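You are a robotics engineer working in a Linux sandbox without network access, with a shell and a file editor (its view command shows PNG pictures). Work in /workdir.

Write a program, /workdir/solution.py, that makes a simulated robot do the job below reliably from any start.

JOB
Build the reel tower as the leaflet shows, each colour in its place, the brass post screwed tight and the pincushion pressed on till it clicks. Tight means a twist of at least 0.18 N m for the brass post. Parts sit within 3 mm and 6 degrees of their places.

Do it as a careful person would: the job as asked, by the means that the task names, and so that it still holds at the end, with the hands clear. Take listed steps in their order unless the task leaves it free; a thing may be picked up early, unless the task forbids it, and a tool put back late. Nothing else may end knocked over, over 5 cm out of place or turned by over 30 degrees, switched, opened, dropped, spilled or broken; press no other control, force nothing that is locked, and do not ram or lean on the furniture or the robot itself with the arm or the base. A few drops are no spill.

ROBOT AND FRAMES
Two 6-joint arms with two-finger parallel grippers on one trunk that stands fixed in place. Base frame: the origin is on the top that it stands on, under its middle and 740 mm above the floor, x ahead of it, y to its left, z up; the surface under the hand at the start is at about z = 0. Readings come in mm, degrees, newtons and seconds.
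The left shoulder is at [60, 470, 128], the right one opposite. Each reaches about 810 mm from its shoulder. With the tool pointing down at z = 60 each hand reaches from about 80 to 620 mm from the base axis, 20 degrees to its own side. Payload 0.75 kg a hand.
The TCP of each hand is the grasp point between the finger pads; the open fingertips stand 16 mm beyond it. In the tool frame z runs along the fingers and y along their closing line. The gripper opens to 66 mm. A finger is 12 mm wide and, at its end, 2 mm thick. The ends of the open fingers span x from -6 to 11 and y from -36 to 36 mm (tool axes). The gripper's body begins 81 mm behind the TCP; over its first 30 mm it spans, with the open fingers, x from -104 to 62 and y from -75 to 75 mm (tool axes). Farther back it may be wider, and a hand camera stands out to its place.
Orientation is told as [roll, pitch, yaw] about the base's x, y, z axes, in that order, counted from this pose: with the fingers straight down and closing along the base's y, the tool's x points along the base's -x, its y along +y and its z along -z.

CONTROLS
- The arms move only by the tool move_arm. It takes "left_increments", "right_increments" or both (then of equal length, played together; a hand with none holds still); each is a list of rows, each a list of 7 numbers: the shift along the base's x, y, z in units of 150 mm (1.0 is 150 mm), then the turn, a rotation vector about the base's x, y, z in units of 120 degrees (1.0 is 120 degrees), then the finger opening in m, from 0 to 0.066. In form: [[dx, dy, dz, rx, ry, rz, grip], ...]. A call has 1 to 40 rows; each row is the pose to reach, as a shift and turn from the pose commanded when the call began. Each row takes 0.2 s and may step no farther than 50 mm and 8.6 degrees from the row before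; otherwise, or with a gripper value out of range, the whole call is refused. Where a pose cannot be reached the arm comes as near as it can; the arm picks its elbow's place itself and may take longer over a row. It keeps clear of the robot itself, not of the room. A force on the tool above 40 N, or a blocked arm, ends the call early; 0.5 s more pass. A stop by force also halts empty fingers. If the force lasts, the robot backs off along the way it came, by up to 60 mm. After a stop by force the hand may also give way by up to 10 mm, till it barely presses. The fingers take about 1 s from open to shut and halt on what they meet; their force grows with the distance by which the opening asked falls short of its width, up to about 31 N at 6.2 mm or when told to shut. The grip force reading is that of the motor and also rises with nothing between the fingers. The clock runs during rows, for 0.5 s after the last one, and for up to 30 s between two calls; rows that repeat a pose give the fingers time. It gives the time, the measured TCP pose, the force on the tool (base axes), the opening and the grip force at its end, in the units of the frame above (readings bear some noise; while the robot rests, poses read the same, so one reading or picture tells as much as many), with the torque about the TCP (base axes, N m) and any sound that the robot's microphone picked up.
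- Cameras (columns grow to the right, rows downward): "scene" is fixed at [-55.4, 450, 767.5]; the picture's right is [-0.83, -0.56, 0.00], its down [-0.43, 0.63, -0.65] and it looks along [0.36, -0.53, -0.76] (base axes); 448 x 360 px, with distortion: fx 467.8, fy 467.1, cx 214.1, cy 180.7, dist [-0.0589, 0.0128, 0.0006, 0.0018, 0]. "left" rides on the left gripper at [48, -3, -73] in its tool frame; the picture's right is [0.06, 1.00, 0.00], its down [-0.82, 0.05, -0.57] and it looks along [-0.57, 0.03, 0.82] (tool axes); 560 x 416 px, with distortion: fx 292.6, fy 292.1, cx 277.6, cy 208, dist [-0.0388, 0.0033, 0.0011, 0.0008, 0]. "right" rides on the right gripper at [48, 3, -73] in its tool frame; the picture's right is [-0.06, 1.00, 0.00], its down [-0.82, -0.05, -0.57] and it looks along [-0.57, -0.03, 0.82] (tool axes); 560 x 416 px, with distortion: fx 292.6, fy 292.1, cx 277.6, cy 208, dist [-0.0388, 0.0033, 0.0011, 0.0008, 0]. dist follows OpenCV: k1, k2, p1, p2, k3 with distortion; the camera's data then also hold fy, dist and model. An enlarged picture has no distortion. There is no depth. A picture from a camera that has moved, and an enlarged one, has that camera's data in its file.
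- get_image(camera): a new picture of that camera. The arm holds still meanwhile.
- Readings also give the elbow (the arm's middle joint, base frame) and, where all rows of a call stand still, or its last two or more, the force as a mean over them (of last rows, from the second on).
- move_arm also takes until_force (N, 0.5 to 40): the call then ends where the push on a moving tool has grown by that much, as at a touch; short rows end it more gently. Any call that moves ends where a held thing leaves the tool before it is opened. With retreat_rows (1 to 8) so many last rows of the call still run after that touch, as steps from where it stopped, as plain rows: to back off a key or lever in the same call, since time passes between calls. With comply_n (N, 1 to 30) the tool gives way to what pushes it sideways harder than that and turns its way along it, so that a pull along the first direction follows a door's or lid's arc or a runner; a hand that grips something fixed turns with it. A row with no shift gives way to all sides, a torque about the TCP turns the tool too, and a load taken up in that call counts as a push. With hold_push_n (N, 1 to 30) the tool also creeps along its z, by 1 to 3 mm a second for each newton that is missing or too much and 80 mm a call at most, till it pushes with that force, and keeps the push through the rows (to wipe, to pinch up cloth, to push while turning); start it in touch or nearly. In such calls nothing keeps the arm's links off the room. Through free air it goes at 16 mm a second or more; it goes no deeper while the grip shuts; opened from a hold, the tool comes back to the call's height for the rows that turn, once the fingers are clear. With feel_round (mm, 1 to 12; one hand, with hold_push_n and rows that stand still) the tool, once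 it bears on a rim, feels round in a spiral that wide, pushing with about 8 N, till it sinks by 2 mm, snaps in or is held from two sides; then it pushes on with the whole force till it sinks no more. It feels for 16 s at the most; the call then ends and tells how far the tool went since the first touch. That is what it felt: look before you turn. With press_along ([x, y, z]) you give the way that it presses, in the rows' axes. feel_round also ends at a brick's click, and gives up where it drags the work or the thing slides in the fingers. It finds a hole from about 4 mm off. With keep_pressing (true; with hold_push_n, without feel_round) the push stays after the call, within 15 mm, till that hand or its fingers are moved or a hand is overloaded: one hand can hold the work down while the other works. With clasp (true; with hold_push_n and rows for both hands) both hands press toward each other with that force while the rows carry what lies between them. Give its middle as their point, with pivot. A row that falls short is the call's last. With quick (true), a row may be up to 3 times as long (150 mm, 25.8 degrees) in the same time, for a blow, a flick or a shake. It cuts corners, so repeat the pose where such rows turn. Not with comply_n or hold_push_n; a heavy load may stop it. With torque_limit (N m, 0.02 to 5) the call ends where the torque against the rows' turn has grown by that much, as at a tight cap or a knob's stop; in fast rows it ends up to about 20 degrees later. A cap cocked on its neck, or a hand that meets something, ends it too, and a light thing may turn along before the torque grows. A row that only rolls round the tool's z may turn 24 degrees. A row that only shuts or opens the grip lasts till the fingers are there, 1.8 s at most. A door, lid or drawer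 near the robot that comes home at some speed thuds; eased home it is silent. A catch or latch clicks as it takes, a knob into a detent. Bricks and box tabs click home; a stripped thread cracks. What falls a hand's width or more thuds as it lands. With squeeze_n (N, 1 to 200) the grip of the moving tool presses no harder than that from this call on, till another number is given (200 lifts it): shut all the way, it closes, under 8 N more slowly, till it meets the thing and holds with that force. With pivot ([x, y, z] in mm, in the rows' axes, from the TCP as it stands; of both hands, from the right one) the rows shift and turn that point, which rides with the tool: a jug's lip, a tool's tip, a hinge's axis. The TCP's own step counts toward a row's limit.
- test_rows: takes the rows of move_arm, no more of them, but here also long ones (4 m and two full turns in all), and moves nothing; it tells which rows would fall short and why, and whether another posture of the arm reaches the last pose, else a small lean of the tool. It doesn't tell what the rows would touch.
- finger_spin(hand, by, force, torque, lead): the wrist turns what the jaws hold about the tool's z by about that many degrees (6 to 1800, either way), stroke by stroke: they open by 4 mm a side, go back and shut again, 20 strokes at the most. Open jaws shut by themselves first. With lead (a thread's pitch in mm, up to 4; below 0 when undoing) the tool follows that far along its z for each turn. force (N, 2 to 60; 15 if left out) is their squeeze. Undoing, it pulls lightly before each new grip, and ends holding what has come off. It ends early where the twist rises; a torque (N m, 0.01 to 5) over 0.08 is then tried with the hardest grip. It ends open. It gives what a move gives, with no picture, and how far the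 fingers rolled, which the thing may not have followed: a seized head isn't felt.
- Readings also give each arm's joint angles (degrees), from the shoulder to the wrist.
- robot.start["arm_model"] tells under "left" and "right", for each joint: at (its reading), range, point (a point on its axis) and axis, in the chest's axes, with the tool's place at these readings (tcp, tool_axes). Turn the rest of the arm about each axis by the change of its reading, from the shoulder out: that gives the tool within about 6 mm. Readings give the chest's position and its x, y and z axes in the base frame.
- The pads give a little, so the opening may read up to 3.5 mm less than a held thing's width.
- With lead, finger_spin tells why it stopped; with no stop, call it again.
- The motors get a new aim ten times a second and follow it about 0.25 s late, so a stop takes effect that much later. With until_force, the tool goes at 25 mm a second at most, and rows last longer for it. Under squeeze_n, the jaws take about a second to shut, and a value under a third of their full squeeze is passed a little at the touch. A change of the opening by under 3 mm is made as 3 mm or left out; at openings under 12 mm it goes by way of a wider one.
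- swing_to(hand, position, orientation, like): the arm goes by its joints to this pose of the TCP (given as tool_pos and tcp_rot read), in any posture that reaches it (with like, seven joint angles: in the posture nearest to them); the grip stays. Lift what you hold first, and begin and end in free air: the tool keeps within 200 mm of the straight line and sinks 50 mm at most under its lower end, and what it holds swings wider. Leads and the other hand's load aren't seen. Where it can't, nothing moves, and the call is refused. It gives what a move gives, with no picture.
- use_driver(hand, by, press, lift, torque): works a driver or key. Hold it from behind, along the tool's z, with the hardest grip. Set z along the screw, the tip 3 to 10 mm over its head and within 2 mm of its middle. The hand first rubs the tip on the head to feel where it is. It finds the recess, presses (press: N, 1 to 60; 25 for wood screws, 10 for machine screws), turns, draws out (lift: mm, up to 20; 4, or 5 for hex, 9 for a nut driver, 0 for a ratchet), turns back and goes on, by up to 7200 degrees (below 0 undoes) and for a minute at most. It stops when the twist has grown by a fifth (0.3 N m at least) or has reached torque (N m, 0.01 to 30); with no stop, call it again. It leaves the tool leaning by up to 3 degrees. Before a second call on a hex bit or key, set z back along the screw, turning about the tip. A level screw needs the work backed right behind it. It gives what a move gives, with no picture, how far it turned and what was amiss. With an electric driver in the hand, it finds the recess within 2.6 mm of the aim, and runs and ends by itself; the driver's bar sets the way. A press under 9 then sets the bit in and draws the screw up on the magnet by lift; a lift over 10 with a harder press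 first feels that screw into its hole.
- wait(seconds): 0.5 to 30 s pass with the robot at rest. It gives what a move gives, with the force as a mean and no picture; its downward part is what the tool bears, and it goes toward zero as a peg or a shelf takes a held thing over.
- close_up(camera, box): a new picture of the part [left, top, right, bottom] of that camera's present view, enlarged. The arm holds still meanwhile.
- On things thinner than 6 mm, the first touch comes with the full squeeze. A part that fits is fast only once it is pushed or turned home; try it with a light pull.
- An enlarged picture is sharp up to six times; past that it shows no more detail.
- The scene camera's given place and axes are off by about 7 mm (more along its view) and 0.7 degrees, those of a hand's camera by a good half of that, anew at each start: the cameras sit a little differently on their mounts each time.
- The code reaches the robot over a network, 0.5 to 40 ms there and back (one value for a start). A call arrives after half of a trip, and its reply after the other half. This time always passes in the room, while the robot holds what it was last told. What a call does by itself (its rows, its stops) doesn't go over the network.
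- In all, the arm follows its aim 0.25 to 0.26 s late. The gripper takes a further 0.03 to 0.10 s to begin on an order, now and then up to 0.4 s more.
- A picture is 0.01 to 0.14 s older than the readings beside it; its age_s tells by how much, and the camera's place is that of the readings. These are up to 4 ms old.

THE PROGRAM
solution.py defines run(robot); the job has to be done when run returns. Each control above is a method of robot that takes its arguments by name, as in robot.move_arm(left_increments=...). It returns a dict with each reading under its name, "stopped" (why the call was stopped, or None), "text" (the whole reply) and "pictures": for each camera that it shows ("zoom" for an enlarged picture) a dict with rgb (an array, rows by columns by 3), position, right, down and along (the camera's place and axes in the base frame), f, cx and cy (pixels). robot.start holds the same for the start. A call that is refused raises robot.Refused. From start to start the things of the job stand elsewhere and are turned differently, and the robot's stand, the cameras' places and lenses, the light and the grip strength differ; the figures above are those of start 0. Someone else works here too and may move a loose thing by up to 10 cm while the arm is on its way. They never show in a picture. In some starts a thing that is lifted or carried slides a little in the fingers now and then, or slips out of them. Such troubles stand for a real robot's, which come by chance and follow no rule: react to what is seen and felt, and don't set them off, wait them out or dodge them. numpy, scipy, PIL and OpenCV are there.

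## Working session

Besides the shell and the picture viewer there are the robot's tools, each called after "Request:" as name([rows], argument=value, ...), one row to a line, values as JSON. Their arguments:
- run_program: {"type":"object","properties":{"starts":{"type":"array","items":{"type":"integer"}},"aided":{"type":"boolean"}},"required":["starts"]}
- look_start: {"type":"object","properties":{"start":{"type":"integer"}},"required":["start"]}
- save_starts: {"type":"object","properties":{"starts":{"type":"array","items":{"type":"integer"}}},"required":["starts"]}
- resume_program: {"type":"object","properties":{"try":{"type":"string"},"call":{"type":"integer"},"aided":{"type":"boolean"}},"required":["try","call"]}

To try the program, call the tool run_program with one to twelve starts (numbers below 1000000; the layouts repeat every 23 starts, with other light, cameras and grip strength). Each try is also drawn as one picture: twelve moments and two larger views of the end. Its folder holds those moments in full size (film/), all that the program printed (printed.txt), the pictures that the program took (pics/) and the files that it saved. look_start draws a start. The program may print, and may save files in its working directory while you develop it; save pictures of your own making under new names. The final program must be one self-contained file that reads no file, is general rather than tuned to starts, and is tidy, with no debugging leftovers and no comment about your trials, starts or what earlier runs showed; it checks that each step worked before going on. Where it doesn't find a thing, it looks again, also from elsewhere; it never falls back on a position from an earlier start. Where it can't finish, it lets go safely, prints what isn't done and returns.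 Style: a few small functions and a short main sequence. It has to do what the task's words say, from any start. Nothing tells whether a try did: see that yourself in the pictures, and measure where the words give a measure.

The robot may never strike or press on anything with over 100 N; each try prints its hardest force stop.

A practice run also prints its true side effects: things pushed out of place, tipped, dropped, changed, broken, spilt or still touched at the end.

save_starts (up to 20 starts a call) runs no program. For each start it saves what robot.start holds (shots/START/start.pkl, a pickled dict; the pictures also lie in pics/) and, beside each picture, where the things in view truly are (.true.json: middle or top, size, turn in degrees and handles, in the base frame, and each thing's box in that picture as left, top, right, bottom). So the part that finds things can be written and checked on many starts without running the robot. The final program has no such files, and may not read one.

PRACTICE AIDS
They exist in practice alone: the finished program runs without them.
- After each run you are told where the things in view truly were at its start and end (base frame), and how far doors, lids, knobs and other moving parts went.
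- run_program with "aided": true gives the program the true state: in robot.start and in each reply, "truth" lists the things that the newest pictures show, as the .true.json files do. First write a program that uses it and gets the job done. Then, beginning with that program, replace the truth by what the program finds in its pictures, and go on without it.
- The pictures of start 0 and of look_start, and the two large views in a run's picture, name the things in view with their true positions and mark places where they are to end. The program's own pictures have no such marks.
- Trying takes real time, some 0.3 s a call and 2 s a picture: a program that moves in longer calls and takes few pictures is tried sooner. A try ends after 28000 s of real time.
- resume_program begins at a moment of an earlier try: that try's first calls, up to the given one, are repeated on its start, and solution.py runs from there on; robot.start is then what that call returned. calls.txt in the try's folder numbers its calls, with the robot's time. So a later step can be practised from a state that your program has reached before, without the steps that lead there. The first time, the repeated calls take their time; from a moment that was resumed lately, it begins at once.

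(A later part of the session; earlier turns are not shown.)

```bash
cd /workdir && cat src/h_main.py src/g_handling.py
```

```text
# ------------------------------------------------------------------ building

FOOT_COLOURS, TIER_COLOURS = ("yellow", "orange", "red", "blue", "green"), ("pink", "purple", "white")
EASY, REGRIP = 30., 12.  # a plan's cost under which no better one is looked for, and that of one more grip
MOST_TRIES = 7


def pegs_and_reels(bench, base, holes, colours, depth):
    """The leaflet's two steps for the holes of the foot or the tier."""
    pegs, reels = [], []
    for hole, colour in sorted(zip(holes, colours), key=lambda pair: pair[0][1]):
        peg = bench.add(f"peg for the {colour} reel", PEG, "walnut")
        pegs.append(Seat(peg, base, pose(hole - depth * Z), depth))
        reels.append(Seat(bench.add(f"{colour} reel", REEL, colour), peg, pose(depth * Z), 62 - depth, landmark=base))
    return [pegs, reels]


def leaflet_steps(bench):
    """The seats of each step of the leaflet."""
    column, tier = bench.add("column", COLUMN, "wood"), bench.add("tier", TIER, "wood")
    post, cushion = bench.add("brass post", POST, "brass"), bench.add("pincushion", CUSHION, "velvet")
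    upper = pegs_and_reels(bench, tier, TIER_HOLES + 14 * Z, TIER_COLOURS, 11)  # listed first, they get the nearest pegs
    return [*pegs_and_reels(bench, bench.foot, FOOT_HOLES, FOOT_COLOURS, 14),
            [Seat(column, bench.foot, pose(-13 * Z), 13)],
            [Seat(tier, column, pose(88 * Z), 13.5, lead=13.5, landmark=bench.foot)],
            [Seat(post, column, pose(102 * Z), 13, snug=5, landmark=tier)],
            *upper,
            [Seat(cushion, post, pose(52 * Z), 8, snug=2.5)]]


def free_places(bench, arm, part, lying):
    """Poses on the mat in which an arm can leave a part, the roomiest and handiest first."""
    points, ranked, chosen = bench.obstacles(part), [], []
    spots = box_corners(*(np.arange(low + 40, high - 39, 30) for low, high in MAT.T), [-FOOT_HEIGHT])
    for place, skew in itertools.product(moved(bench.foot.frame, spots), (35, -35) if lying else [0]):
        outward = bearing(place - arm.shoulder)
        rotation = turn((outward + skew) * Z) @ turn(-90 * lying * Y)
        frame = pose(place - (rotation @ part.kind.middle) * [1, 1, 0] - (part.kind.shape.corners @ rotation[2]).min() * Z, rotation)
        taken = np.r_[moved(frame, part.kind.shape.corners[::9]), [place + 70 * rotation[:, 2]]]
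        room = KDTree(taken[:, :2]).query(points[:, :2], distance_upper_bound=90)[0].clip(0, 90).min()
        joints = arm.joints_for(tilted(place + 70 * Z, outward))
        if room > 15 and joints is not None:
            ranked.append((bench.awkwardness(joints) - room / 7 + max(place[1], 0) / 25, frame))
    for _, frame in sorted(ranked, key=lambda pair: pair[0]):
        chosen += [frame] * all(length(frame - other) > 45 for other in chosen)
    return chosen


def spare_seats(bench, part, lying=False):
    """Where to put a part for a new grip: on the mat or, to stand a peg, in a free hole of the rack."""
    if part.kind is PEG and not lying:
        seats = [Seat(part, bench.rack, pose(hole), 12.5) for hole in RACK_HOLES if bench.rack.frame is not None]
        return [seat for seat in seats if length(bench.obstacles(part) - moved(seat.frame, 40 * Z), axis=1).min() > 15]
    frames = free_places(bench, bench.right, part, lying)[:7] + free_places(bench, bench.left, part, lying)[:4]
    return [Seat(part, bench.foot, inverse(bench.foot.frame) @ frame) for frame in frames]


def upright_plan(bench, seat):
    """The way straight to the seat or, where that is awkward, to a place where the part stands for a new grip."""
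    best = bench.plan(seat, FITTING_GRIPS.get(seat.part.kind))
    for spare in spare_seats(bench, seat.part) if best.cost > EASY else []:
        if best.cost > EASY:
            plan = bench.plan(spare)
            best = cheapest([best, dataclasses.replace(plan, cost=plan.cost + REGRIP)])
    return best


def choose_plan(bench, seat):
    """The next move for a part; one that lies where it cannot well be stood up is first laid somewhere else."""
    part, best = seat.part, upright_plan(bench, seat)
    for spare in spare_seats(bench, part, lying=True) if part.lying and best.cost > 2 * EASY else []:
        if best.cost > 2 * EASY and (plan := bench.plan(spare)).cost < best.cost:
            before, part.frame = part.frame, plan.goal
            plan.cost += upright_plan(bench, seat).cost
            best, part.frame = cheapest([best, plan]), before
    return best


def put_aside(bench, arm, seat, goal):
    seat.part.frame = enter(bench, arm, seat, goal)
    let_go(arm)


def fit_part(bench, seat):
    """Puts a part in its seat and checks it there, or only puts it aside where it needs another grip."""
    part = seat.part
    locate(bench, part)
    started = seat.started
    for bench.gape in GAPES:
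        plan = choose_plan(bench, seat)
        note("plan", "started" if started else "", part, plan)  # dev
        if plan.cost < np.inf:
            break
    else:
        part.forget()
        raise Trouble(f"no hand can get at the {part.name}")
    arm = plan.arm
    bench.tried.append(plan.start @ plan.grip)
    grasp(bench, plan)
    goal = seat.turned_like(part.frame)
    if started:
        slides_home(arm, seat, goal)
    else:
        arm.glide(shifted(arm.tool, LIFT * Z), push=0)
        if part.kind is CUSHION:  # its outline is hard to make out over the tower
            look_at_load(bench, arm, [arm.look(load_corners(arm))])
        if plan.seat is not seat:
            return put_aside(bench, arm, plan.seat, plan.goal)
        arm.heard = ""
        goal = enter(bench, arm, seat, plan.goal)
    if part.kind is POST:
        screw_tight(arm, goal)
    part.frame = goal
    let_go(arm)
    look_back(bench, arm, part)
    if part.kind is CUSHION and seat.started:
        click_on(bench, arm, part)
    elif not seat.has_part(2.5):
        raise Trouble(f"the {part.name} is not home")
    part.frame, part.loose, bench.tried = turned_like(part.frame, seat.frame, part.kind.symmetry), False, []


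def lay_down(bench, arm):
    """Puts the load on a free place: upright if the hand can do that, else on its side, else as it is."""
    part = arm.held
    for lying in [False, True][:1 + bool(part.kind.lying_grips)]:
        plan = cheapest(bench.plan_with_load(arm, seat, 0) for seat in spare_seats(bench, part, lying))
        if plan.cost < 2 * EASY and arm.holding:
            with contextlib.suppress(Trouble):
                put_aside(bench, arm, plan.seat, plan.goal)
        if not arm.holding:
            return
    spot = spare_seats(bench, dataclasses.replace(part, kind=REEL))[0].frame[:3, 3]
    lowest = np.r_[moved(arm.load, part.kind.shape.corners), moved(arm.tool, hand_shape(round(arm.width)).corners)][:, 2].min()
    tool = shifted(arm.tool, spot - [*arm.load[:2, 3], lowest])
    bench.travel(arm, shifted(tool, 40 * Z))
    arm.glide(tool, push=0)


def recover(bench, seat):
    """Gets the hands empty after a mishap, and notes where to look for what they held."""
    for arm in bench.arms:
        part = arm.held
        if part is None:
            continue
        with contextlib.suppress(Trouble):
            arm.grip(0)
            part.frame = arm.load
            if arm.holding and not (part is seat.part and seat.started):
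                arm.glide(shifted(arm.tool, 25 * Z), push=0)
                lay_down(bench, arm)
        if arm.held:
            part.frame, holding = arm.load, arm.holding
            if part is seat.part and length(part.frame[:2, 3] - seat.frame[:2, 3]) < 8:
                part.frame = seat.turned_like(part.frame)
            elif not holding:
                part.forget()
            with contextlib.suppress(Trouble):
                let_go(arm)


def build(bench, steps):
    """Works through the leaflet's steps in their order, trying again after each mishap."""
    for seats in steps:
        while pending := [seat for seat in seats if seat.part.loose]:
            seat = min(pending, key=lambda seat: seat.tries)
            note("step", bench, steps, seat)  # dev
            if seat.tries >= MOST_TRIES:
                raise Trouble(f"the {seat.part.name} cannot be fitted")
            seat.tries += 1
            try:
                fit_part(bench, seat)
            except Trouble as trouble:
                print(f"Trying again: {trouble}.")
                note("TROUBLE", trouble)  # dev
                recover(bench, seat)


def run(robot):
    bench = Bench(robot)
    steps = leaflet_steps(bench)
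    try:
        calibrate(bench)
        survey(bench)
        build(bench, steps)
    except Trouble as trouble:
        print(f"Stopping: {trouble}.")
    for arm in bench.arms * 2:
        with contextlib.suppress(Trouble):
            bench.park(arm)
    undone = [seat.part.name for seats in steps for seat in seats if seat.part.loose]
    print("Not fitted: " + ", ".join(undone) + "." if undone else "The tower is built.")


# ------------------------------------------------------------------ handling

TIGHT, SLIPPING = .29, .24  # N m as the wrist reads it, with its own friction: aimed at, and enough if the fingers slip
SCREWING_GRIP = tilted(43 * Z) @ inverse(pose(4 * Z))  # on the post's axis
FITTING_GRIPS = {POST: [SCREWING_GRIP], COLUMN: COLUMN.grips[:3]}  # from the others, the column's turn is not seen


def tenon_contrast(view, frame):
    """How clearly a picture shows the long edges of the column's upper tenon at this pose."""
    across, along = np.meshgrid(np.linspace(4.75, 6.85, 8), np.linspace(-6.5, 6.5, 27))
    total = 0
    for angle, height in itertools.product((60, 180, 300), (88.2, 101.3)):
        points = moved(frame, across[..., None] * heading(angle) + along[..., None] * heading(angle + 90) + height * Z)
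        seen = ~view.hidden(points[:, 4], [(COLUMN.shape, frame)]) & view.shows(view.project(points[:, 4]))
        steps = np.diff(np.log(view.colours(view.project(points)).clip(0) + 20), axis=1)[seen].clip(-.04, .04)
        total += length(steps.sum(0), axis=-1).max()
    return total


def refit(bench, part, views, pivot, spread, reaches, further=()):
    """Corrects a part's pose from pictures, and returns the share of its lines that they bear out."""
    before = part.frame  # dev
    part.frame, support = fit_widely(part.kind.shape, part.frame, views, pivot, spread, reaches, bench.shapes(part), further)
    if part.kind is COLUMN and part.loose and not part.lying:
        contrasts = [tenon_contrast(views[-1], spun(part.frame, angle)) for angle in range(-60, 60)]
        part.frame = spun(part.frame, gaussian_filter1d(contrasts, 1.5, mode="wrap").argmax() - 60)
        note("   tenon", round(max(contrasts), 1), round(np.median(contrasts), 1))  # dev
    note("refit", part, views, bench.shapes(part), before, support)  # dev
    return support


def anchor(bench, arm, views, landmark):
    """Takes the arm's error at this posture and the tower's play from how a landmark appears; tells whether it does."""
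    known, play = landmark.frame, {FOOT: [.3, .3, .3], RACK: [.3, .3, 1]}.get(landmark.kind, [.8, .8, 2])
    seen = refit(bench, landmark, views, pose(landmark.middle), [4, 4, 3, *play], (10, 3, 1.2)) > .45
    correction, landmark.frame = known @ inverse(landmark.frame), known
    if seen:
        arm.drift = correction @ arm.drift
        for view in views:
            view.move(correction)
    return seen


def load_corners(arm):
    """Points around the load, with room for it to have slid."""
    middle = arm.held.kind.middle
    return moved(arm.load, middle + 1.25 * (arm.held.kind.shape.corners - middle))


def look_at_load(bench, arm, views):
    """Measures how the load sits in the fingers, where it may have slid or swung."""
    part, pads = arm.held, arm.tool @ pose(9 * Z)
    part.frame = arm.load
    further = [pads @ pose(rotation=turn(swing * Y)) @ inverse(pads) @ arm.load @ pose(slide * Z)
               for swing in (0, -10, 10, -20, 20, -35, 35, -50, 50) for slide in (0, -7, 7, 14) if swing or slide]
    if refit(bench, part, views, pads, [2, .8, 2, 2.5, 4, 2], (8, 3, 1.2), further) < .4 or not arm.holding:
        raise Trouble(f"the {part.name} is no longer seen in the fingers")
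    arm.in_hand = inverse(arm.tool) @ part.frame


def grasp(bench, plan):
    """Looks at a part from close by and grips it."""
    arm, part = plan.arm, plan.seat.part
    part.frame, tool, arm.span = plan.start, plan.start @ plan.grip, part.kind.width(plan.grip)
    arm.opening = min(arm.span + bench.gape, WIDE_OPEN)
    bench.travel(arm, shifted(tool, -APPROACH * tool[:3, 2]))
    view = arm.look(part.middle + 1.3 * (part.corners - part.middle))
    if refit(bench, part, [view], pose(part.middle), [4, 4, 2.5, 1.5, 1.5, 3], (8, 3, 1.2)) < .5:
        part.forget()
        raise Trouble(f"the {part.name} is not where it was")
    arm.glide(turned_like(part.frame, plan.start, part.kind.step) @ plan.grip, within=1.8)
    arm.grip(0)
    arm.held, arm.in_hand = part, inverse(arm.tool) @ part.frame
    note("say", arm, "gripped")  # dev
    if not arm.holding:
        raise Trouble(f"the fingers missed the {part.name}")


def sighting_pose(bench, arm, tool, mouth):
    """A pose near this one from which the camera sees the mouth past the load."""
    points = bench.obstacles(arm.held)
    view = View(arm.lens, arm.mount(), [(arm.held.kind.shape, arm.in_hand), (fingers(arm.width), np.eye(4))])
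    for shift in [0 * X] + [size * way for size in (10, 20, 30, 40) for way in heading(np.arange(0, 360, 45))]:
        near = shifted(tool, shift)
        rim, joints = moved(inverse(near), mouth + ring(4, 0)), arm.joints_for(near)
        seen = view.shows(view.project(rim), 30).all() and view.hidden(rim).mean() < .4
        if seen and joints is not None and bench.clearance(arm, joints, points, arm.width, True)[0] > 8:
            return near
    return tool


def sight_seat(bench, arm, seat, goal):
    """Brings the load over its seat and measures both; gives the goal as measured."""
    part, base, height = arm.held, seat.base, 13
    for _ in range(4):
        mouth = shifted(goal, (seat.depth + seat.lead) * Z)
        bench.travel(arm, sighting_pose(bench, arm, shifted(mouth, height * Z) @ inverse(arm.in_hand), mouth[:3, 3]))
        part.frame = arm.load
        views = [arm.look(), arm.look(np.r_[load_corners(arm), mouth[:3, 3] + np.r_[ring(12, 0), ring(12, -seat.lead)]])]
        if seat.depth and not anchor(bench, arm, views, seat.landmark or base):
            arm.drift, height = np.eye(4), height + 10
            continue
        look_at_load(bench, arm, views)
        if seat.landmark:
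            refit(bench, base, views, base.frame, [.6, .6, .4, .8, .8, 1.5], (3, 1.2))
        wanted, plan = seat.turned_like(part.frame), bench.plan_with_load(arm, seat)
        if plan.cost == np.inf:
            break
        goal = plan.goal
        if abs(difference(wanted, goal)).max() < 1 and angle_between(part.frame[:3, 2], goal[:3, 2]) < 10:
            return goal
    raise Trouble(f"the {part.name} cannot be lined up with its seat")


def press(arm, goal, push):
    """Pushes the load down to its goal; gives the height that is left."""
    arm.glide(shifted(goal, -Z) @ inverse(arm.in_hand), 7, push=push)
    note("say", arm, f"home {push} left {arm.load[2, 3] - goal[2, 3]:.1f}")  # dev
    return arm.load[2, 3] - goal[2, 3]


def slides_home(arm, seat, goal):
    """Pushes the load lightly down its seat; tells whether it goes as far as it should."""
    lefts = (press(arm, shifted(goal, seat.snug * Z), push) for push in (0, 5, 10))
    return any(left < allowed for left, allowed in zip(lefts, (1.5, 2.5, 4)))


def sinks(arm, mouth):
    """Lowers the load on the mouth of its seat; tells whether it seems to go in."""
    for depth, push in (arm.load[2, 3] - mouth[2] + 6, 0), (2, 7):
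        arm.lower_shoulder(depth, push)
        note("say", arm, f"push {push} sunk {mouth[2] - arm.load[2, 3]:.1f} off {(arm.load[:3, 3] - mouth).round(1)}")  # dev
        if mouth[2] - arm.load[2, 3] > 4:
            return True
    return False


def enter(bench, arm, seat, goal):
    """Brings the load into or onto its seat; gives the goal as measured."""
    gap = 4.
    for _ in range(6):
        goal = sight_seat(bench, arm, seat, goal)
        mouth = moved(goal, seat.depth * Z)
        hover = pose(mouth + gap * Z, goal[:3, :3]) @ inverse(arm.in_hand)
        if seat.lead:
            arm.glide(shifted(hover, seat.lead * Z), within=1.8)
        arm.glide(hover, within=3)
        if not seat.depth:
            press(arm, goal, 2)
            return goal
        arm.line_up(mouth, gap, .7)
        if sinks(arm, mouth) and slides_home(arm, seat, goal):
            look_at_load(bench, arm, [arm.look(load_corners(arm))])
            if seat.started:
                return goal
            note("not in", inverse(goal) @ arm.load)  # dev
        note("look", arm, mouth + ring(25, 0), "miss")  # dev
        arm.glide(shifted(arm.tool, (max(mouth[2] - arm.load[2, 3], 0) + seat.lead + 8) * Z), push=0)
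    raise Trouble(f"the {arm.held.name} does not go in")


def tighten(arm):
    """Turns on by small steps with the hardest grip; tells whether the twist has come up."""
    arm.grip(0)
    twists = [0]
    while arm.rolled < JOINT_HIGH[5] - 4 and len(twists) < (12 if twists[-1] < .1 else 32):
        twists.append(arm.roll(1.5, .75)[arm.side + "_wrist_torque"] @ -arm.tool[:3, 2])
        note("   twist", round(twists[-1], 2), arm.joints.round(1), arm.width)  # dev
        if np.mean(twists[-2:]) > TIGHT:
            return True
    return np.mean(twists[-5:]) > SLIPPING


def screw_tight(arm, goal):
    """Runs the post down stroke by stroke, with a grip that slips before it can do harm, and tightens it."""
    for _ in range(12):
        arm.grip(0, squeeze=12)
        note("say", arm, f"stroke at {difference(goal @ SCREWING_GRIP, arm.tool)[:3]}")  # dev
        if not arm.holding:
            break
        stopped = arm.rolled < 140 and arm.roll(145 - arm.rolled, 8, sink=4, torque_limit=.07)["stopped"]
        note("say", arm, f"rolled {arm.rolled:.0f} {arm.reply[arm.side + '_wrist_torque']} {difference(goal @ SCREWING_GRIP, arm.tool)[:3]}")  # dev
        arm.relax()
        if stopped and tighten(arm) and arm.holding:
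            return
        arm.relax()
        arm.grip(arm.span + 12)
        arm.roll(-145 - arm.rolled, 23)
        arm.glide(pose(moved(goal, SCREWING_GRIP[:3, 3]), axes(-Z, arm.tool[:3, 1])), within=1.2, push=0)
    raise Trouble(f"the {arm.held.name} does not get tight")


def let_go(arm):
    """Opens the fingers a little, without a push left in the arm, and draws the hand up and back."""
    if arm.held:
        arm.relax()
        arm.grip(max(arm.width, arm.span - 1) + 14)
        arm.held = None
    arm.glide(shifted(arm.tool, 25 * Z), push=0)


def look_back(bench, arm, part):
    """Draws the empty hand back and measures how a part stands."""
    back, expected = shifted(arm.tool, -25 * arm.tool[:3, 2]), part.frame
    if arm.line_path(arm.tool, back):
        arm.glide(back)
    if refit(bench, part, [arm.look(part.corners)], part.frame, [1, 1, 3, 1.5, 1.5, 3], (6, 2, 1)) < .5:
        part.frame = expected
        raise Trouble(f"the {part.name} is not seen where it was put")


def click_on(bench, arm, part):
    """Presses on a part's top with the fingertips, harder and harder, till the click is heard."""
    points, top = bench.obstacles(part), moved(part.frame, 2 * part.kind.middle)
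    tools = [tool for azimuth in range(0, 360, 20) for tool in grips_at(top, azimuth, (4.5, 0, 16), (0, 12, 24))]
    tool = min(tools, key=lambda tool: bench.pose_cost(arm, [tool, shifted(tool, 25 * Z)], points, 8)
               + angle_between(tool[:3, 2], -Z) / 4 + angle_between(tool[:3, 1], arm.tool[:3, 1]) / 10)
    bench.travel(arm, shifted(tool, 20 * Z))
    arm.grip(8)
    arm.glide(shifted(tool, 5 * Z), within=1.8)
    for push in range(10, 41, 5):
        if "snap" not in arm.heard:
            arm.glide(shifted(tool, -3 * Z), 7, push=push)
            note("say", arm, f"press {push} {(arm.tool - tool)[:3, 3].round(1)}")  # dev
    arm.glide(shifted(tool, 25 * Z), push=0)
    if "snap" not in arm.heard:
        raise Trouble(f"the {part.name} does not click")
```

```bash
cd /workdir && cat src/e_bench.py src/f_looking.py
```

```text
# ------------------------------------------------------------------ planning

# The plane in which the leaflet leans behind the mat
LEAFLET = np.array([(229 + .506 * height, across, height - 33) for height in range(0, 270, 12) for across in range(-300, 301, 12)])
# The trunk and the arms' bases
ROBOT = np.vstack([ring(radius, height, centre, 60) for centre, radius, low, high in
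                   [((0, 0), 60, 0, 70), ((0, 0), 28, 70, 500)]
                   + [((60, side), *drum) for side in (-470, 470) for drum in ((104, 0, 20), (70, 20, 170))]
                   for height in range(low, high + 1, 10)])
WALLS = np.array([705., 715.])  # how far ahead and to either side the room is free
TALLEST = 125.
APPROACH, LIFT = 50., 28.  # how far the hand goes straight to a grip, and straight up from it
GAPES = 19., 9.  # how much wider than a part the fingers open to take it, and where there is little room


@dataclasses.dataclass(eq=False)
class Seat:
    """A place for a part: `offset` is its pose on the `base`, into or onto which it goes by `depth`."""
    part: Part
    base: Part
    offset: np.ndarray
    depth: float = 0
    lead: float = 0  # how much higher still the part has to come in
    snug: float = 0  # the last of the depth, which takes more than a light push
    landmark: Part = None  # what to take bearings from where the base is too small for that
    tries: int = 0

    @property
    def frame(self):
        return self.base.frame @ self.offset

    @property
    def symmetry(self):
        return self.part.kind.symmetry if self.depth else self.part.kind.step

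    def turned_like(self, model):
        return turned_like(self.frame, model, self.symmetry)

    def has_part(self, within, lean=0):
        """Whether the part stands on the seat's axis, no more than so far above its place; the tower may lean so much."""
        local = inverse(self.frame) @ self.part.frame
        aside = 4 + np.radians(lean) * max(self.frame[2, 3] - MAT_TOP - FOOT_HEIGHT, 0)
        return length(local[:2, 3]) < aside and angle_between(local[:3, 2], Z) < 6 + lean and -6 < local[2, 3] < within

    @property
    def started(self):
        return self.has_part(self.depth - 3, 9)


@dataclasses.dataclass
class Plan:
    """How an arm takes a part, seen as at `start`, and puts it in a seat, turned as at `goal`."""
    cost: float = np.inf
    seat: Seat = None
    arm: Arm = None
    start: np.ndarray = None
    grip: np.ndarray = None
    goal: np.ndarray = None


def cheapest(plans):
    return min(plans, key=lambda plan: plan.cost, default=Plan())


class Bench:
    """Both arms and all that is known to stand on the table; plans moves that keep clear of it."""

    def __init__(self, robot):
        self.right, self.left = self.arms = [Arm(robot, side) for side in ("right", "left")]
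        self.foot, self.rack = Part("foot", FOOT, "wood", loose=False), Part("peg rack", RACK, "walnut", loose=False)
        self.parts = [self.foot, self.rack, Part("block", BLOCK, "walnut", loose=False)]
        self.surveyed, self.gape = False, GAPES[0]
        self.tried = []  # the tool's poses at the grips since a part was last fitted

    def add(self, name, kind, colour):
        self.parts.append(Part(name, kind, colour))
        return self.parts[-1]

    def floor(self, points):
        """The height of the mat or the table under these points."""
        local = moved(inverse(self.foot.frame), points)[..., :2]
        return MAT_TOP * ((local > MAT[0]) & (local < MAT[1])).all(-1)

    def level(self, place):
        """The height of whatever a thing at this place would lie on."""
        tops = [(part, part.corners[:, 2].max()) for part in self.known() if part.kind.flat]
        return max([self.floor(place)] + [top for part, top in tops if part.distance(np.array([*place[:2], top - 2])) < -1])

    def known(self, *left_out):
        return [part for part in self.parts if part.frame is not None and part not in left_out]

    def shapes(self, *left_out):
        return [(part.kind.shape, part.frame) for part in self.known(*left_out)]

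    def obstacles(self, *left_out):
        leaflet = moved(self.foot.frame, LEAFLET) if self.foot.frame is not None else np.full((1, 3), 9999.)
        return np.vstack([leaflet, ROBOT] + [moved(part.frame, part.kind.shape.skin) for part in self.known(*left_out)])

    def clearance(self, arm, joints, points, opening, loaded=False):
        """How near the hand, its load and the forearm come to these points; how near the hand comes to the floor."""
        tool, hand = arm.tool_at(joints), hand_shape(round(opening))
        elbow, wrist = arm.chain(joints)[2][2:4]
        high = points[points[:, 2] > min(elbow[2], wrist[2]) - 80] - elbow
        forearm = length(high - (high @ (wrist - elbow) / FOREARM ** 2).clip(0, 1)[:, None] * (wrist - elbow), axis=1) - 42
        gaps, lows = [forearm.min(initial=40)], []
        for shape, frame in [(hand, tool)] + ([(arm.held.kind.shape, tool @ arm.in_hand)] if loaded else []):
            corners = moved(frame, shape.corners)
            near = points[((points > corners.min(0) - 30) & (points < corners.max(0) + 30)).all(1)]
            gaps += [shape.distance(moved(inverse(frame), near)).min(initial=40), (WALLS - abs(corners[:, :2])).min()]
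            lows.append((corners[:, 2] - (self.floor(corners) if self.surveyed else TALLEST)).min())
        return min(gaps), min(lows)

    @staticmethod
    def awkwardness(joints):
        """A cost for postures near the joints' limits, a straight wrist or a stretched elbow."""
        room = np.minimum(joints - JOINT_LOW, JOINT_HIGH - joints)
        return abs(joints[3]) / 30 + abs(joints[5]) / 120 + (np.clip(1 - room / [10, 10, 25, 25, 20, 25], 0, 1) ** 2).sum() * 12

    def pose_cost(self, arm, tools, points, opening):
        """A cost for going through these poses of the tool; infinite where one is out of reach or bumps."""
        path = [arm.joints_for(tool) for tool in tools]
        if any(joints is None for joints in path) or abs(path[-1] - path[0]).max() > 50:
            return np.inf
        gap, low = np.min([self.clearance(arm, joints, points, opening) for joints in path], 0)
        if gap < 1.5 or low < -1:
            return np.inf
        return max(map(self.awkwardness, path)) + 40 * np.clip(1 - gap / 14, 0, 1) ** 2 + 2 * max(5 - low, 0)

    def take_cost(self, arm, tool, points, width):
        if abs(tool[2, 1]) > .55 or tool[2, 2] > -.4 or arm.joints_for(shifted(tool, (LIFT + 8) * Z)) is None:
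            return np.inf
        line = [shifted(tool, -back * tool[:3, 2]) for back in (0, APPROACH / 2, APPROACH)]
        repeats = sum(length((tool - other) * [60, 60, 60, 1]) < 30 for other in self.tried)
        return self.pose_cost(arm, line, points, min(width + self.gape, WIDE_OPEN)) + 25 * abs(tool[2, 1]) + 6 * repeats

    def put_cost(self, arm, tool, points, width):
        if tool[2, 2] > -.38:
            return np.inf
        return self.pose_cost(arm, [shifted(tool, height * Z) for height in (0, 25, 60)], points, width + 12)

    def plan(self, seat, grips=None):
        """The cheapest way for either arm to take a part and put it in this seat."""
        part, kind = seat.part, seat.part.kind
        points, best, steps = self.obstacles(part), Plan(), np.arange(0, 360, kind.step)
        turns = steps - steps[:, None]
        underneath = (part.distance(points) < 22) & (points[:, 2] < part.corners[:, 2].min() + 3)
        starts = [part.frame] + [part.frame @ kind.flip] * kind.reversible
        sunk = pose(np.clip((self.floor(part.corners) - part.corners[:, 2]).max(), 0, 5) * Z)  # by an error of sight
        for grip, arm, start in itertools.product(grips or [*kind.grips, *kind.lying_grips * part.lying], self.arms, starts):
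            cost, width = angle_between(grip[:3, 2], -Z) / 8 + 4 * (grip[2, 0] > .1), kind.width(grip)
            angles = steps + bearing(start[2]) * part.lying  # so that one of them closes on the level
            if cost < best.cost:
                tools = [sunk @ spun(start, angle) @ grip for angle in angles]
                cost = cost + np.array([[self.take_cost(arm, tool, points[~underneath], width)] for tool in tools])
            if cost.min() < best.cost:
                cost = cost + [self.put_cost(arm, spun(seat.frame, angle) @ grip, points, width) for angle in angles]
                cost[turns % seat.symmetry > 0] = np.inf
            while cost.min() < best.cost:
                take, put = np.unravel_index(cost.argmin(), cost.shape)
                if not arm.admits(tools[take]):
                    cost[take] = np.inf
                elif not arm.admits(spun(seat.frame, angles[put]) @ grip):
                    cost[:, put] = np.inf
                else:
                    best = Plan(cost.min(), seat, arm, start, spun(np.eye(4), angles[take]) @ grip, spun(seat.frame, turns[take, put]))
        return best

    def plan_with_load(self, arm, seat, margin=25):
        """A plan for the load as it sits: turned as it is, unless another turn is easier by a margin."""
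        goal, points = seat.turned_like(arm.load), self.obstacles(arm.held)
        return cheapest(Plan(self.put_cost(arm, spun(goal, angle) @ inverse(arm.in_hand), points, arm.width) + margin * (angle > 0),
                             seat, arm, goal=spun(goal, angle)) for angle in range(0, 360, seat.symmetry))

    def viewpoint(self, arm, point, distance, swing=0, tilt=-15, subject=None):
        """A cost, and a tool pose near this swing and tilt from which the free half of the picture shows a point."""
        from_point, options = pose(-moved(arm.mount(), distance * turn(17 * X) @ Z)), []
        for azimuth, lean in itertools.product(range(-180, 180, 30), range(-30, 61, 15)):
            tool = tilted(point, bearing(point - arm.shoulder) + azimuth, lean) @ from_point
            joints = arm.joints_for(tool)
            if joints is not None:
                options.append((abs(azimuth - swing) / 30 + abs(lean - tilt) / 8 + self.awkwardness(joints) / 2, tool, joints))
        points = self.obstacles(arm.held)
        for cost, tool, joints in sorted(options, key=lambda option: option[0]):
            eye = moved(tool, arm.mount()[:3, 3])
            hidden = any(part.kind.shape.hides(moved(inverse(part.frame), eye), moved(inverse(part.frame), [point + 3 * Z]))[0]
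                         for part in self.known(subject, arm.held))
            if not hidden and min(self.clearance(arm, joints, points, WIDE_OPEN)) > 22:
                return cost, tool
        return np.inf, None

    def face(self, point, distance, arms=None, **wishes):
        """Points a camera at a point; gives the arm that found that easiest, or None if none can."""
        options = [(*self.viewpoint(arm, point, distance, **wishes), arm) for arm in arms or self.arms]
        _, tool, arm = min(options, key=lambda option: option[0] + 2 * option[2].parked)
        if tool is not None:
            arm.opening = WIDE_OPEN
            self.travel(arm, tool)
            return arm

    def park(self, *arms):
        for arm in arms:
            if not arm.parked:
                arm.drift = np.eye(4)
                self.lift_over(arm, arm.tool_at(PARKED))

    @staticmethod
    def joints_above(arm, tool, height):
        """Joint readings with the tool raised to a height, and drawn in or out as far as the reach asks."""
        outward = heading(bearing(tool[:3, 3] - arm.shoulder))
        for shift in sorted(range(-200, 100, 15), key=abs):
            joints = arm.joints_for(shifted(tool, max(height - tool[2, 3], 0) * Z + shift * outward))
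            if joints is not None:
                return joints

    def travel(self, arm, tool):
        """Takes one hand to a pose in free air, with the other out of its way."""
        self.park(*(other for other in self.arms if other is not arm))
        if length(tool[:3, 3] - arm.tool[:3, 3]) > 100:
            arm.drift = np.eye(4)
        self.lift_over(arm, tool)

    def lift_over(self, arm, tool):
        """Takes the hand over everything in between to a pose."""
        start, end, points = arm.joints, arm.joints_for(tool), self.obstacles(arm.held)
        if end is None:
            raise Trouble(f"the {arm.side} hand cannot reach there")

        def gap(joints):
            return self.clearance(arm, joints, points, max(arm.width, arm.opening), arm.held is not None)

        needed, lowest = np.minimum(np.minimum(gap(start), gap(end)) - 3, [18, 130])
        far = length(tool[:2, 3] - arm.tool[:2, 3]) > 110
        routes = []
        for height in range(0, 420, 30):
            up, over = (self.joints_above(arm, ends, height) for ends in (arm.tool, tool))
            if up is None or over is None or 0 < height < min(arm.tool[2, 3], tool[2, 3]):
                continue
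            legs = [arm.joint_path(*leg) for leg in ((start, up), (up, over), (over, end))]
            legs[1] = legs[1] or [over]
            gaps = [np.reshape([gap(joints) for joints in leg], (-1, 2)) for leg in legs]
            slack = min(np.vstack(gaps)[:, 0].min() - needed, np.vstack(gaps)[:, 1].min() - lowest,
                        gaps[1][len(gaps[1]) // 4:len(gaps[1]) * 3 // 4 + 1, 1].min() - 70 * far)
            routes.append((slack, sum(legs, [])))
            if slack >= 0:
                break
        if not routes:
            raise Trouble(f"the {arm.side} hand finds no way there")
        arm.follow(max(routes, key=lambda route: route[0])[1])


# ------------------------------------------------------------------ looking

TABLE = np.array([[10, -580], [520, 340]])
SURE, PLAUSIBLE, GONE = .45, .26, .12  # merits


def foot_in(bench, view):
    """The pose at which a picture shows the foot, turned as its diamond tells, or None."""
    guesses = best_guesses(bench.foot, [Search(view, [])], lambda places: places[:, 0] > 0, lambda place: MAT_TOP, 5)
    for frame in [part.frame for part in bench.known()] + [frame for _, frame, _ in guesses]:
        frame = fit(FOOT.shape, frame, [view], [8, 8, 10, 4, 4, 4], (25, 10, 4))
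        pixels = view.project(moved(frame, -70 * heading(np.arange(5) * 72.)))
        redness = tint_of(view.colours(pixels), view.grey)[:, 0]
        frame = fit(FOOT.shape, spun(frame, 72 * redness.argmin()), [view], [3, 3, 5, 2, 2, 2], (5, 2.5, 1.2))
        support = borne_out(FOOT.shape, frame, [view]).mean()
        note("foot", view, frame, support, redness)  # dev
        if support > .8 and view.shows(pixels).all() and redness.min() < np.median(redness) - .3:
            return frame


def add_sighting(bench, arm):
    """Looks at the foot, and fits its place and the errors of both arms to all sightings of it."""
    view = arm.look(moved(bench.foot.frame, ring(100, 0)) if arm.sightings else None)
    view.grey = arm.grey = grey_of([view]) if arm.grey is None else arm.grey
    seen = foot_in(bench, view)
    if seen is None:
        return
    arm.sightings.append((arm.joints, inverse(view.frame) @ seen))
    rough = seen if bench.foot.frame is None else bench.foot.frame

    def foot_at(values):
        return pose([values[30], values[31], MAT_TOP + FOOT_HEIGHT], turn(values[32] * Z))

    def misfits(values):
        return np.r_[bench.right.misfits(values[:15], foot_at(values)), bench.left.misfits(values[15:30], foot_at(values))]

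    start = np.r_[bench.right.errors, bench.left.errors, rough[:2, 3], bearing(rough[:3, 0])]
    values = least_squares(misfits, start, loss="soft_l1" if len(arm.sightings) > 3 else "linear", max_nfev=10).x
    bench.right.errors, bench.left.errors, bench.foot.frame = values[:15], values[15:30], foot_at(values)
    note("calibrated", arm.side, values[30:], arm.errors, abs(misfits(values)).max())  # dev


def calibrate(bench):
    """Finds the tower's foot and has both hands look at it from several sides."""
    for place in [(300, -60), (300, -240), (300, 120), (170, -100), (430, -100)]:
        if bench.foot.frame is None and bench.face(np.array([*place, 40.]), 340, [bench.right]):
            add_sighting(bench, bench.right)
    wishes = [(300, 0, 15), (270, -60, 15), (250, -90, -15), (250, 0, -30), (250, 90, -15), (270, 60, 15), (330, 0, 30)]
    for arm in bench.arms:
        for distance, swing, tilt in wishes if bench.known() else []:
            if bench.face(bench.foot.frame[:3, 3], distance, [arm], swing=swing, tilt=tilt):
                add_sighting(bench, arm)
        if len(arm.sightings) < 2:
            raise Trouble(f"the {arm.side} hand cannot make out the tower's foot")


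def table_region(bench, margin, centres=None):
    """A test for points: on the table in front of the leaflet and, with centres, within arm's length of one."""
    def region(points):
        inside = ((points[:, :2] >= TABLE[0] - margin) & (points[:, :2] <= TABLE[1] + margin)).all(1)
        inside &= moved(inverse(bench.foot.frame), points)[:, 0] < LEAFLET[0, 0] - 4
        return inside if centres is None else inside & (length(points[:, None, :2] - centres[:, :2], axis=2).min(1) < 110 + margin)
    return region


def sweep(bench, region, tilt):
    """Pictures that between them show all of a region of the table, and what may stand there."""
    places, views = box_corners(range(-60, 600, 48), range(-660, 660, 48), [0]), []
    bases = np.array([[0, 0], *(arm.shoulder[:2] for arm in bench.arms)])
    places = places[region(places) & (length(places[:, None, :2] - bases, axis=2) > [80, 125, 125]).all(1)]
    while len(places):
        near = length(places[:, None] - places, axis=2) < 140
        hand = min(bench.arms, key=lambda arm: arm.parked).tool[:3, 3]
        target = places[np.argmax(near.sum(1) - length(places - hand, axis=1) / 25)]
        arm, done = bench.face(target + 50 * Z, 290, tilt=tilt), length(places - target, axis=1) < 30
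        if arm:
            views.append(view := arm.look())
            around = (places[:, None] + np.r_[ring(25, 0, count=4), [55 * Z]]).reshape(-1, 3)
            shown = view.shows(view.project(around)) & ~view.hidden(around) & (unit(view.eye - around)[:, 2] > .7)
            done |= shown.reshape(len(places), -1).all(1)
        places = places[~done]
    return views


def visible_points(view, part, frame, others):
    """The points on a part's faces that a picture shows, and their share of those turned toward it."""
    points = facing_points(view, part.kind.shape, frame)
    shown = view.shows(view.project(points)) & ~view.hidden(points, others)
    return points[shown], shown.mean()


def clearest(part, frame, views, others):
    """Weights and pictures of the few that show a part at this pose best."""
    middle = moved(frame, part.kind.middle)
    shares = [(visible_points(view, part, frame, others)[1], view) for view in views if view.shows(view.project(middle))]
    return sorted(((share ** 2 * view.scale(middle), view) for share, view in shares if share > .5), key=lambda pair: -pair[0])[:4]


def merit(bench, part, frame, views):
    """How well the lines and the colour in these pictures bear out a part near this pose, and the pose that fits them."""
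    others, shape = bench.shapes(part), part.kind.shape
    ranked, pivot = clearest(part, frame, views, others), pose(moved(frame, part.kind.middle))
    if not ranked:
        return 0, frame
    frame = fit(shape, frame, [view for _, view in ranked], freedom(frame, pivot, [4, 4, 4, 4, 4, 4]), (9, 4), others)
    supports, tints = [], []
    for _, view in ranked:
        near = fit(shape, frame, [view], freedom(frame, pivot, [2, 2, 1, 1, 1, 1]), (3, 1.2), others)
        supports.append(borne_out(shape, near, [view], others).mean())
        tints += list(tint_of(view.colours(view.project(np.r_[visible_points(view, part, near, others)[0], [pivot[:3, 3]]])), view.grey))
    support = np.average([.5, *supports], weights=[.3] + [min(weight, 2) for weight, _ in ranked])
    colour = likeness(np.median(tints, 0), part.colour)
    note("guess", part, ranked[0][1], frame, len(ranked), support, colour, np.median(tints, 0))  # dev
    return support ** 2 * colour ** .3, frame


def clashes(bench, part, frame):
    """Whether a part at this pose would be inside another, or under what it should lie on."""
    points, middle = moved(frame, part.kind.shape.skin[::3]), moved(frame, part.kind.middle)
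    return middle[2] < bench.level(middle) - 1 or any((other.distance(points) < -2).mean() > .08 for other in bench.known(part))


def candidates(bench, parts, views, region, count):
    """Merits and poses at which these pictures may show each of the parts."""
    searches = [Search(view, bench.known()) for view in views]
    for part in parts:
        tried, kind = [], part.kind
        for hole in RACK_HOLES if kind is PEG and bench.rack.frame is not None else []:
            yield *merit(bench, part, bench.rack.frame @ pose(hole), views), part
        for _, guess, view in best_guesses(part, searches, region, bench.level, count):
            middle = moved(guess, kind.middle)
            guess = fit(kind.shape, guess, [view], freedom(guess, pose(middle), [4, 4, 3, 4, 4, 6]), (6, 2.5, 1), bench.shapes(part))
            support = borne_out(kind.shape, guess, [view], bench.shapes(part)).mean()
            sight, lowest = view.eye - middle, moved(guess, kind.shape.corners)[:, 2].min()
            for floor in {bench.level(point) for point in middle + ring(14, 0, count=4) if support > .5}:
                frame = shifted(guess, sight * (floor - lowest) / sight[2])
                marks = moved(frame, [0 * Z, 2 * kind.middle, 20 * X * kind.flat])
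                if all(abs(marks - other).max() > 4 for other in tried):
                    tried.append(marks)
                    yield *merit(bench, part, frame, views), part


def variants(part):
    """The poses of a part that a far look may have confused; the pincushion may lean on the mat's edge."""
    kind = part.kind
    if kind is CUSHION:
        return [part.frame] + [pose(part.middle, turn(axis)) @ pose(-kind.middle) for axis in [0 * X, *ring(20, 0, count=8)]]
    if kind is PEG:
        return [part.frame @ pose(slide * Z) for slide in (0, -7, 7)]
    ends = [part.frame] + [part.frame @ kind.flip] * (not kind.reversible and not kind.flat)
    return [spun(end, roll) for end in ends for roll in range(0, 15 if kind.flat else kind.symmetry, 15)]


def inspect(bench, part):
    """Measures a part's pose from near by, or forgets it if it is not there; gives the wide pictures taken.

    A part that hardly stands out from its background is looked at again from the other side.
    """
    views = []
    for swing in 0, 150:
        arm = bench.face(part.middle, 270, swing=swing, tilt=10, subject=part)
        if arm is None:
            return views
        views.append(arm.look())
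        close = arm.look(part.middle + ring(part.kind.radius + 22, 0))
        worth, frame = max((merit(bench, part, variant, [close]) for variant in variants(part)), key=lambda result: result[0])
        note("inspect", part, [views[-1], close], frame, worth)  # dev
        if worth > PLAUSIBLE:
            part.frame = frame
            return views
        if worth < GONE:
            break
    part.forget()
    return views


def find(bench, parts, views, region):
    """Gives a pose to those of the parts that the pictures show; where two want one place, the likelier gets it."""
    for count in (9, 30):
        missing, doubted = [part for part in parts if part.frame is None], []
        found = list(candidates(bench, missing, views, region, count)) if missing else []
        for worth, frame, part in sorted(found, key=lambda one: -one[0]):
            if part.frame is None and worth > GONE and doubted.count(part) < 3 and not clashes(bench, part, frame):
                part.frame, last = frame, part.last
                note("found", part, worth)  # dev
                if worth < SURE:
                    doubted.append(part)
                    views = views + inspect(bench, part)
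                    part.last = last


def search_for(bench, parts):
    """Looks for parts whose pose is not known: round where they were last, then everywhere, from two slants."""
    for nearby, margin, tilt in (True, 10, 0), (False, 0, 0), (False, 60, 20):
        missing = [part for part in parts if part.frame is None]
        centres = np.array([part.last for part in missing if part.last is not None]) if nearby else None
        if missing and (centres is None or len(centres)):
            bench.surveyed = False
            find(bench, missing, sweep(bench, table_region(bench, margin, centres), tilt), table_region(bench, margin + 50, centres))
    bench.surveyed = True
    for part in parts:
        part.last = None


def survey(bench):
    """Finds everything on the table. The pegs are taken to stand in their rack till a closer look tells otherwise."""
    views, region = sweep(bench, table_region(bench, 0), -15), table_region(bench, 60)
    find(bench, [part for part in bench.parts if not part.loose], views, region)
    if bench.rack.frame is not None:
        bench.rack.frame = pose([*bench.rack.middle[:2], MAT_TOP], turn(bearing(bench.rack.frame[:3, 0]) * Z))
        holes = sorted(moved(bench.rack.frame, RACK_HOLES), key=lambda hole: length(hole - bench.foot.middle))
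        for peg, hole in zip([part for part in bench.parts if part.kind is PEG], holes):
            peg.frame = pose(hole)
    find(bench, bench.parts, views, region)
    search_for(bench, bench.parts)


def locate(bench, part):
    """Makes sure of where a part is, and that none of the loose ones around it has been moved."""
    for _ in range(3):
        search_for(bench, [other for other in bench.parts if other is part or other.last is not None])
        if part.frame is None:
            break
        views = inspect(bench, part)
        for other in bench.known(part):
            if other.loose and other.kind is not PEG and any(weight > .55 for weight, _ in clearest(other, other.frame, views, bench.shapes(other))):
                if merit(bench, other, other.frame, views)[0] < GONE:
                    note("gone", other.name)  # dev
                    other.forget()
        if all(other.frame is not None or other.last is None for other in bench.parts):
            return
    if part.frame is None:
        raise Trouble(f"the {part.name} is not to be found")
```

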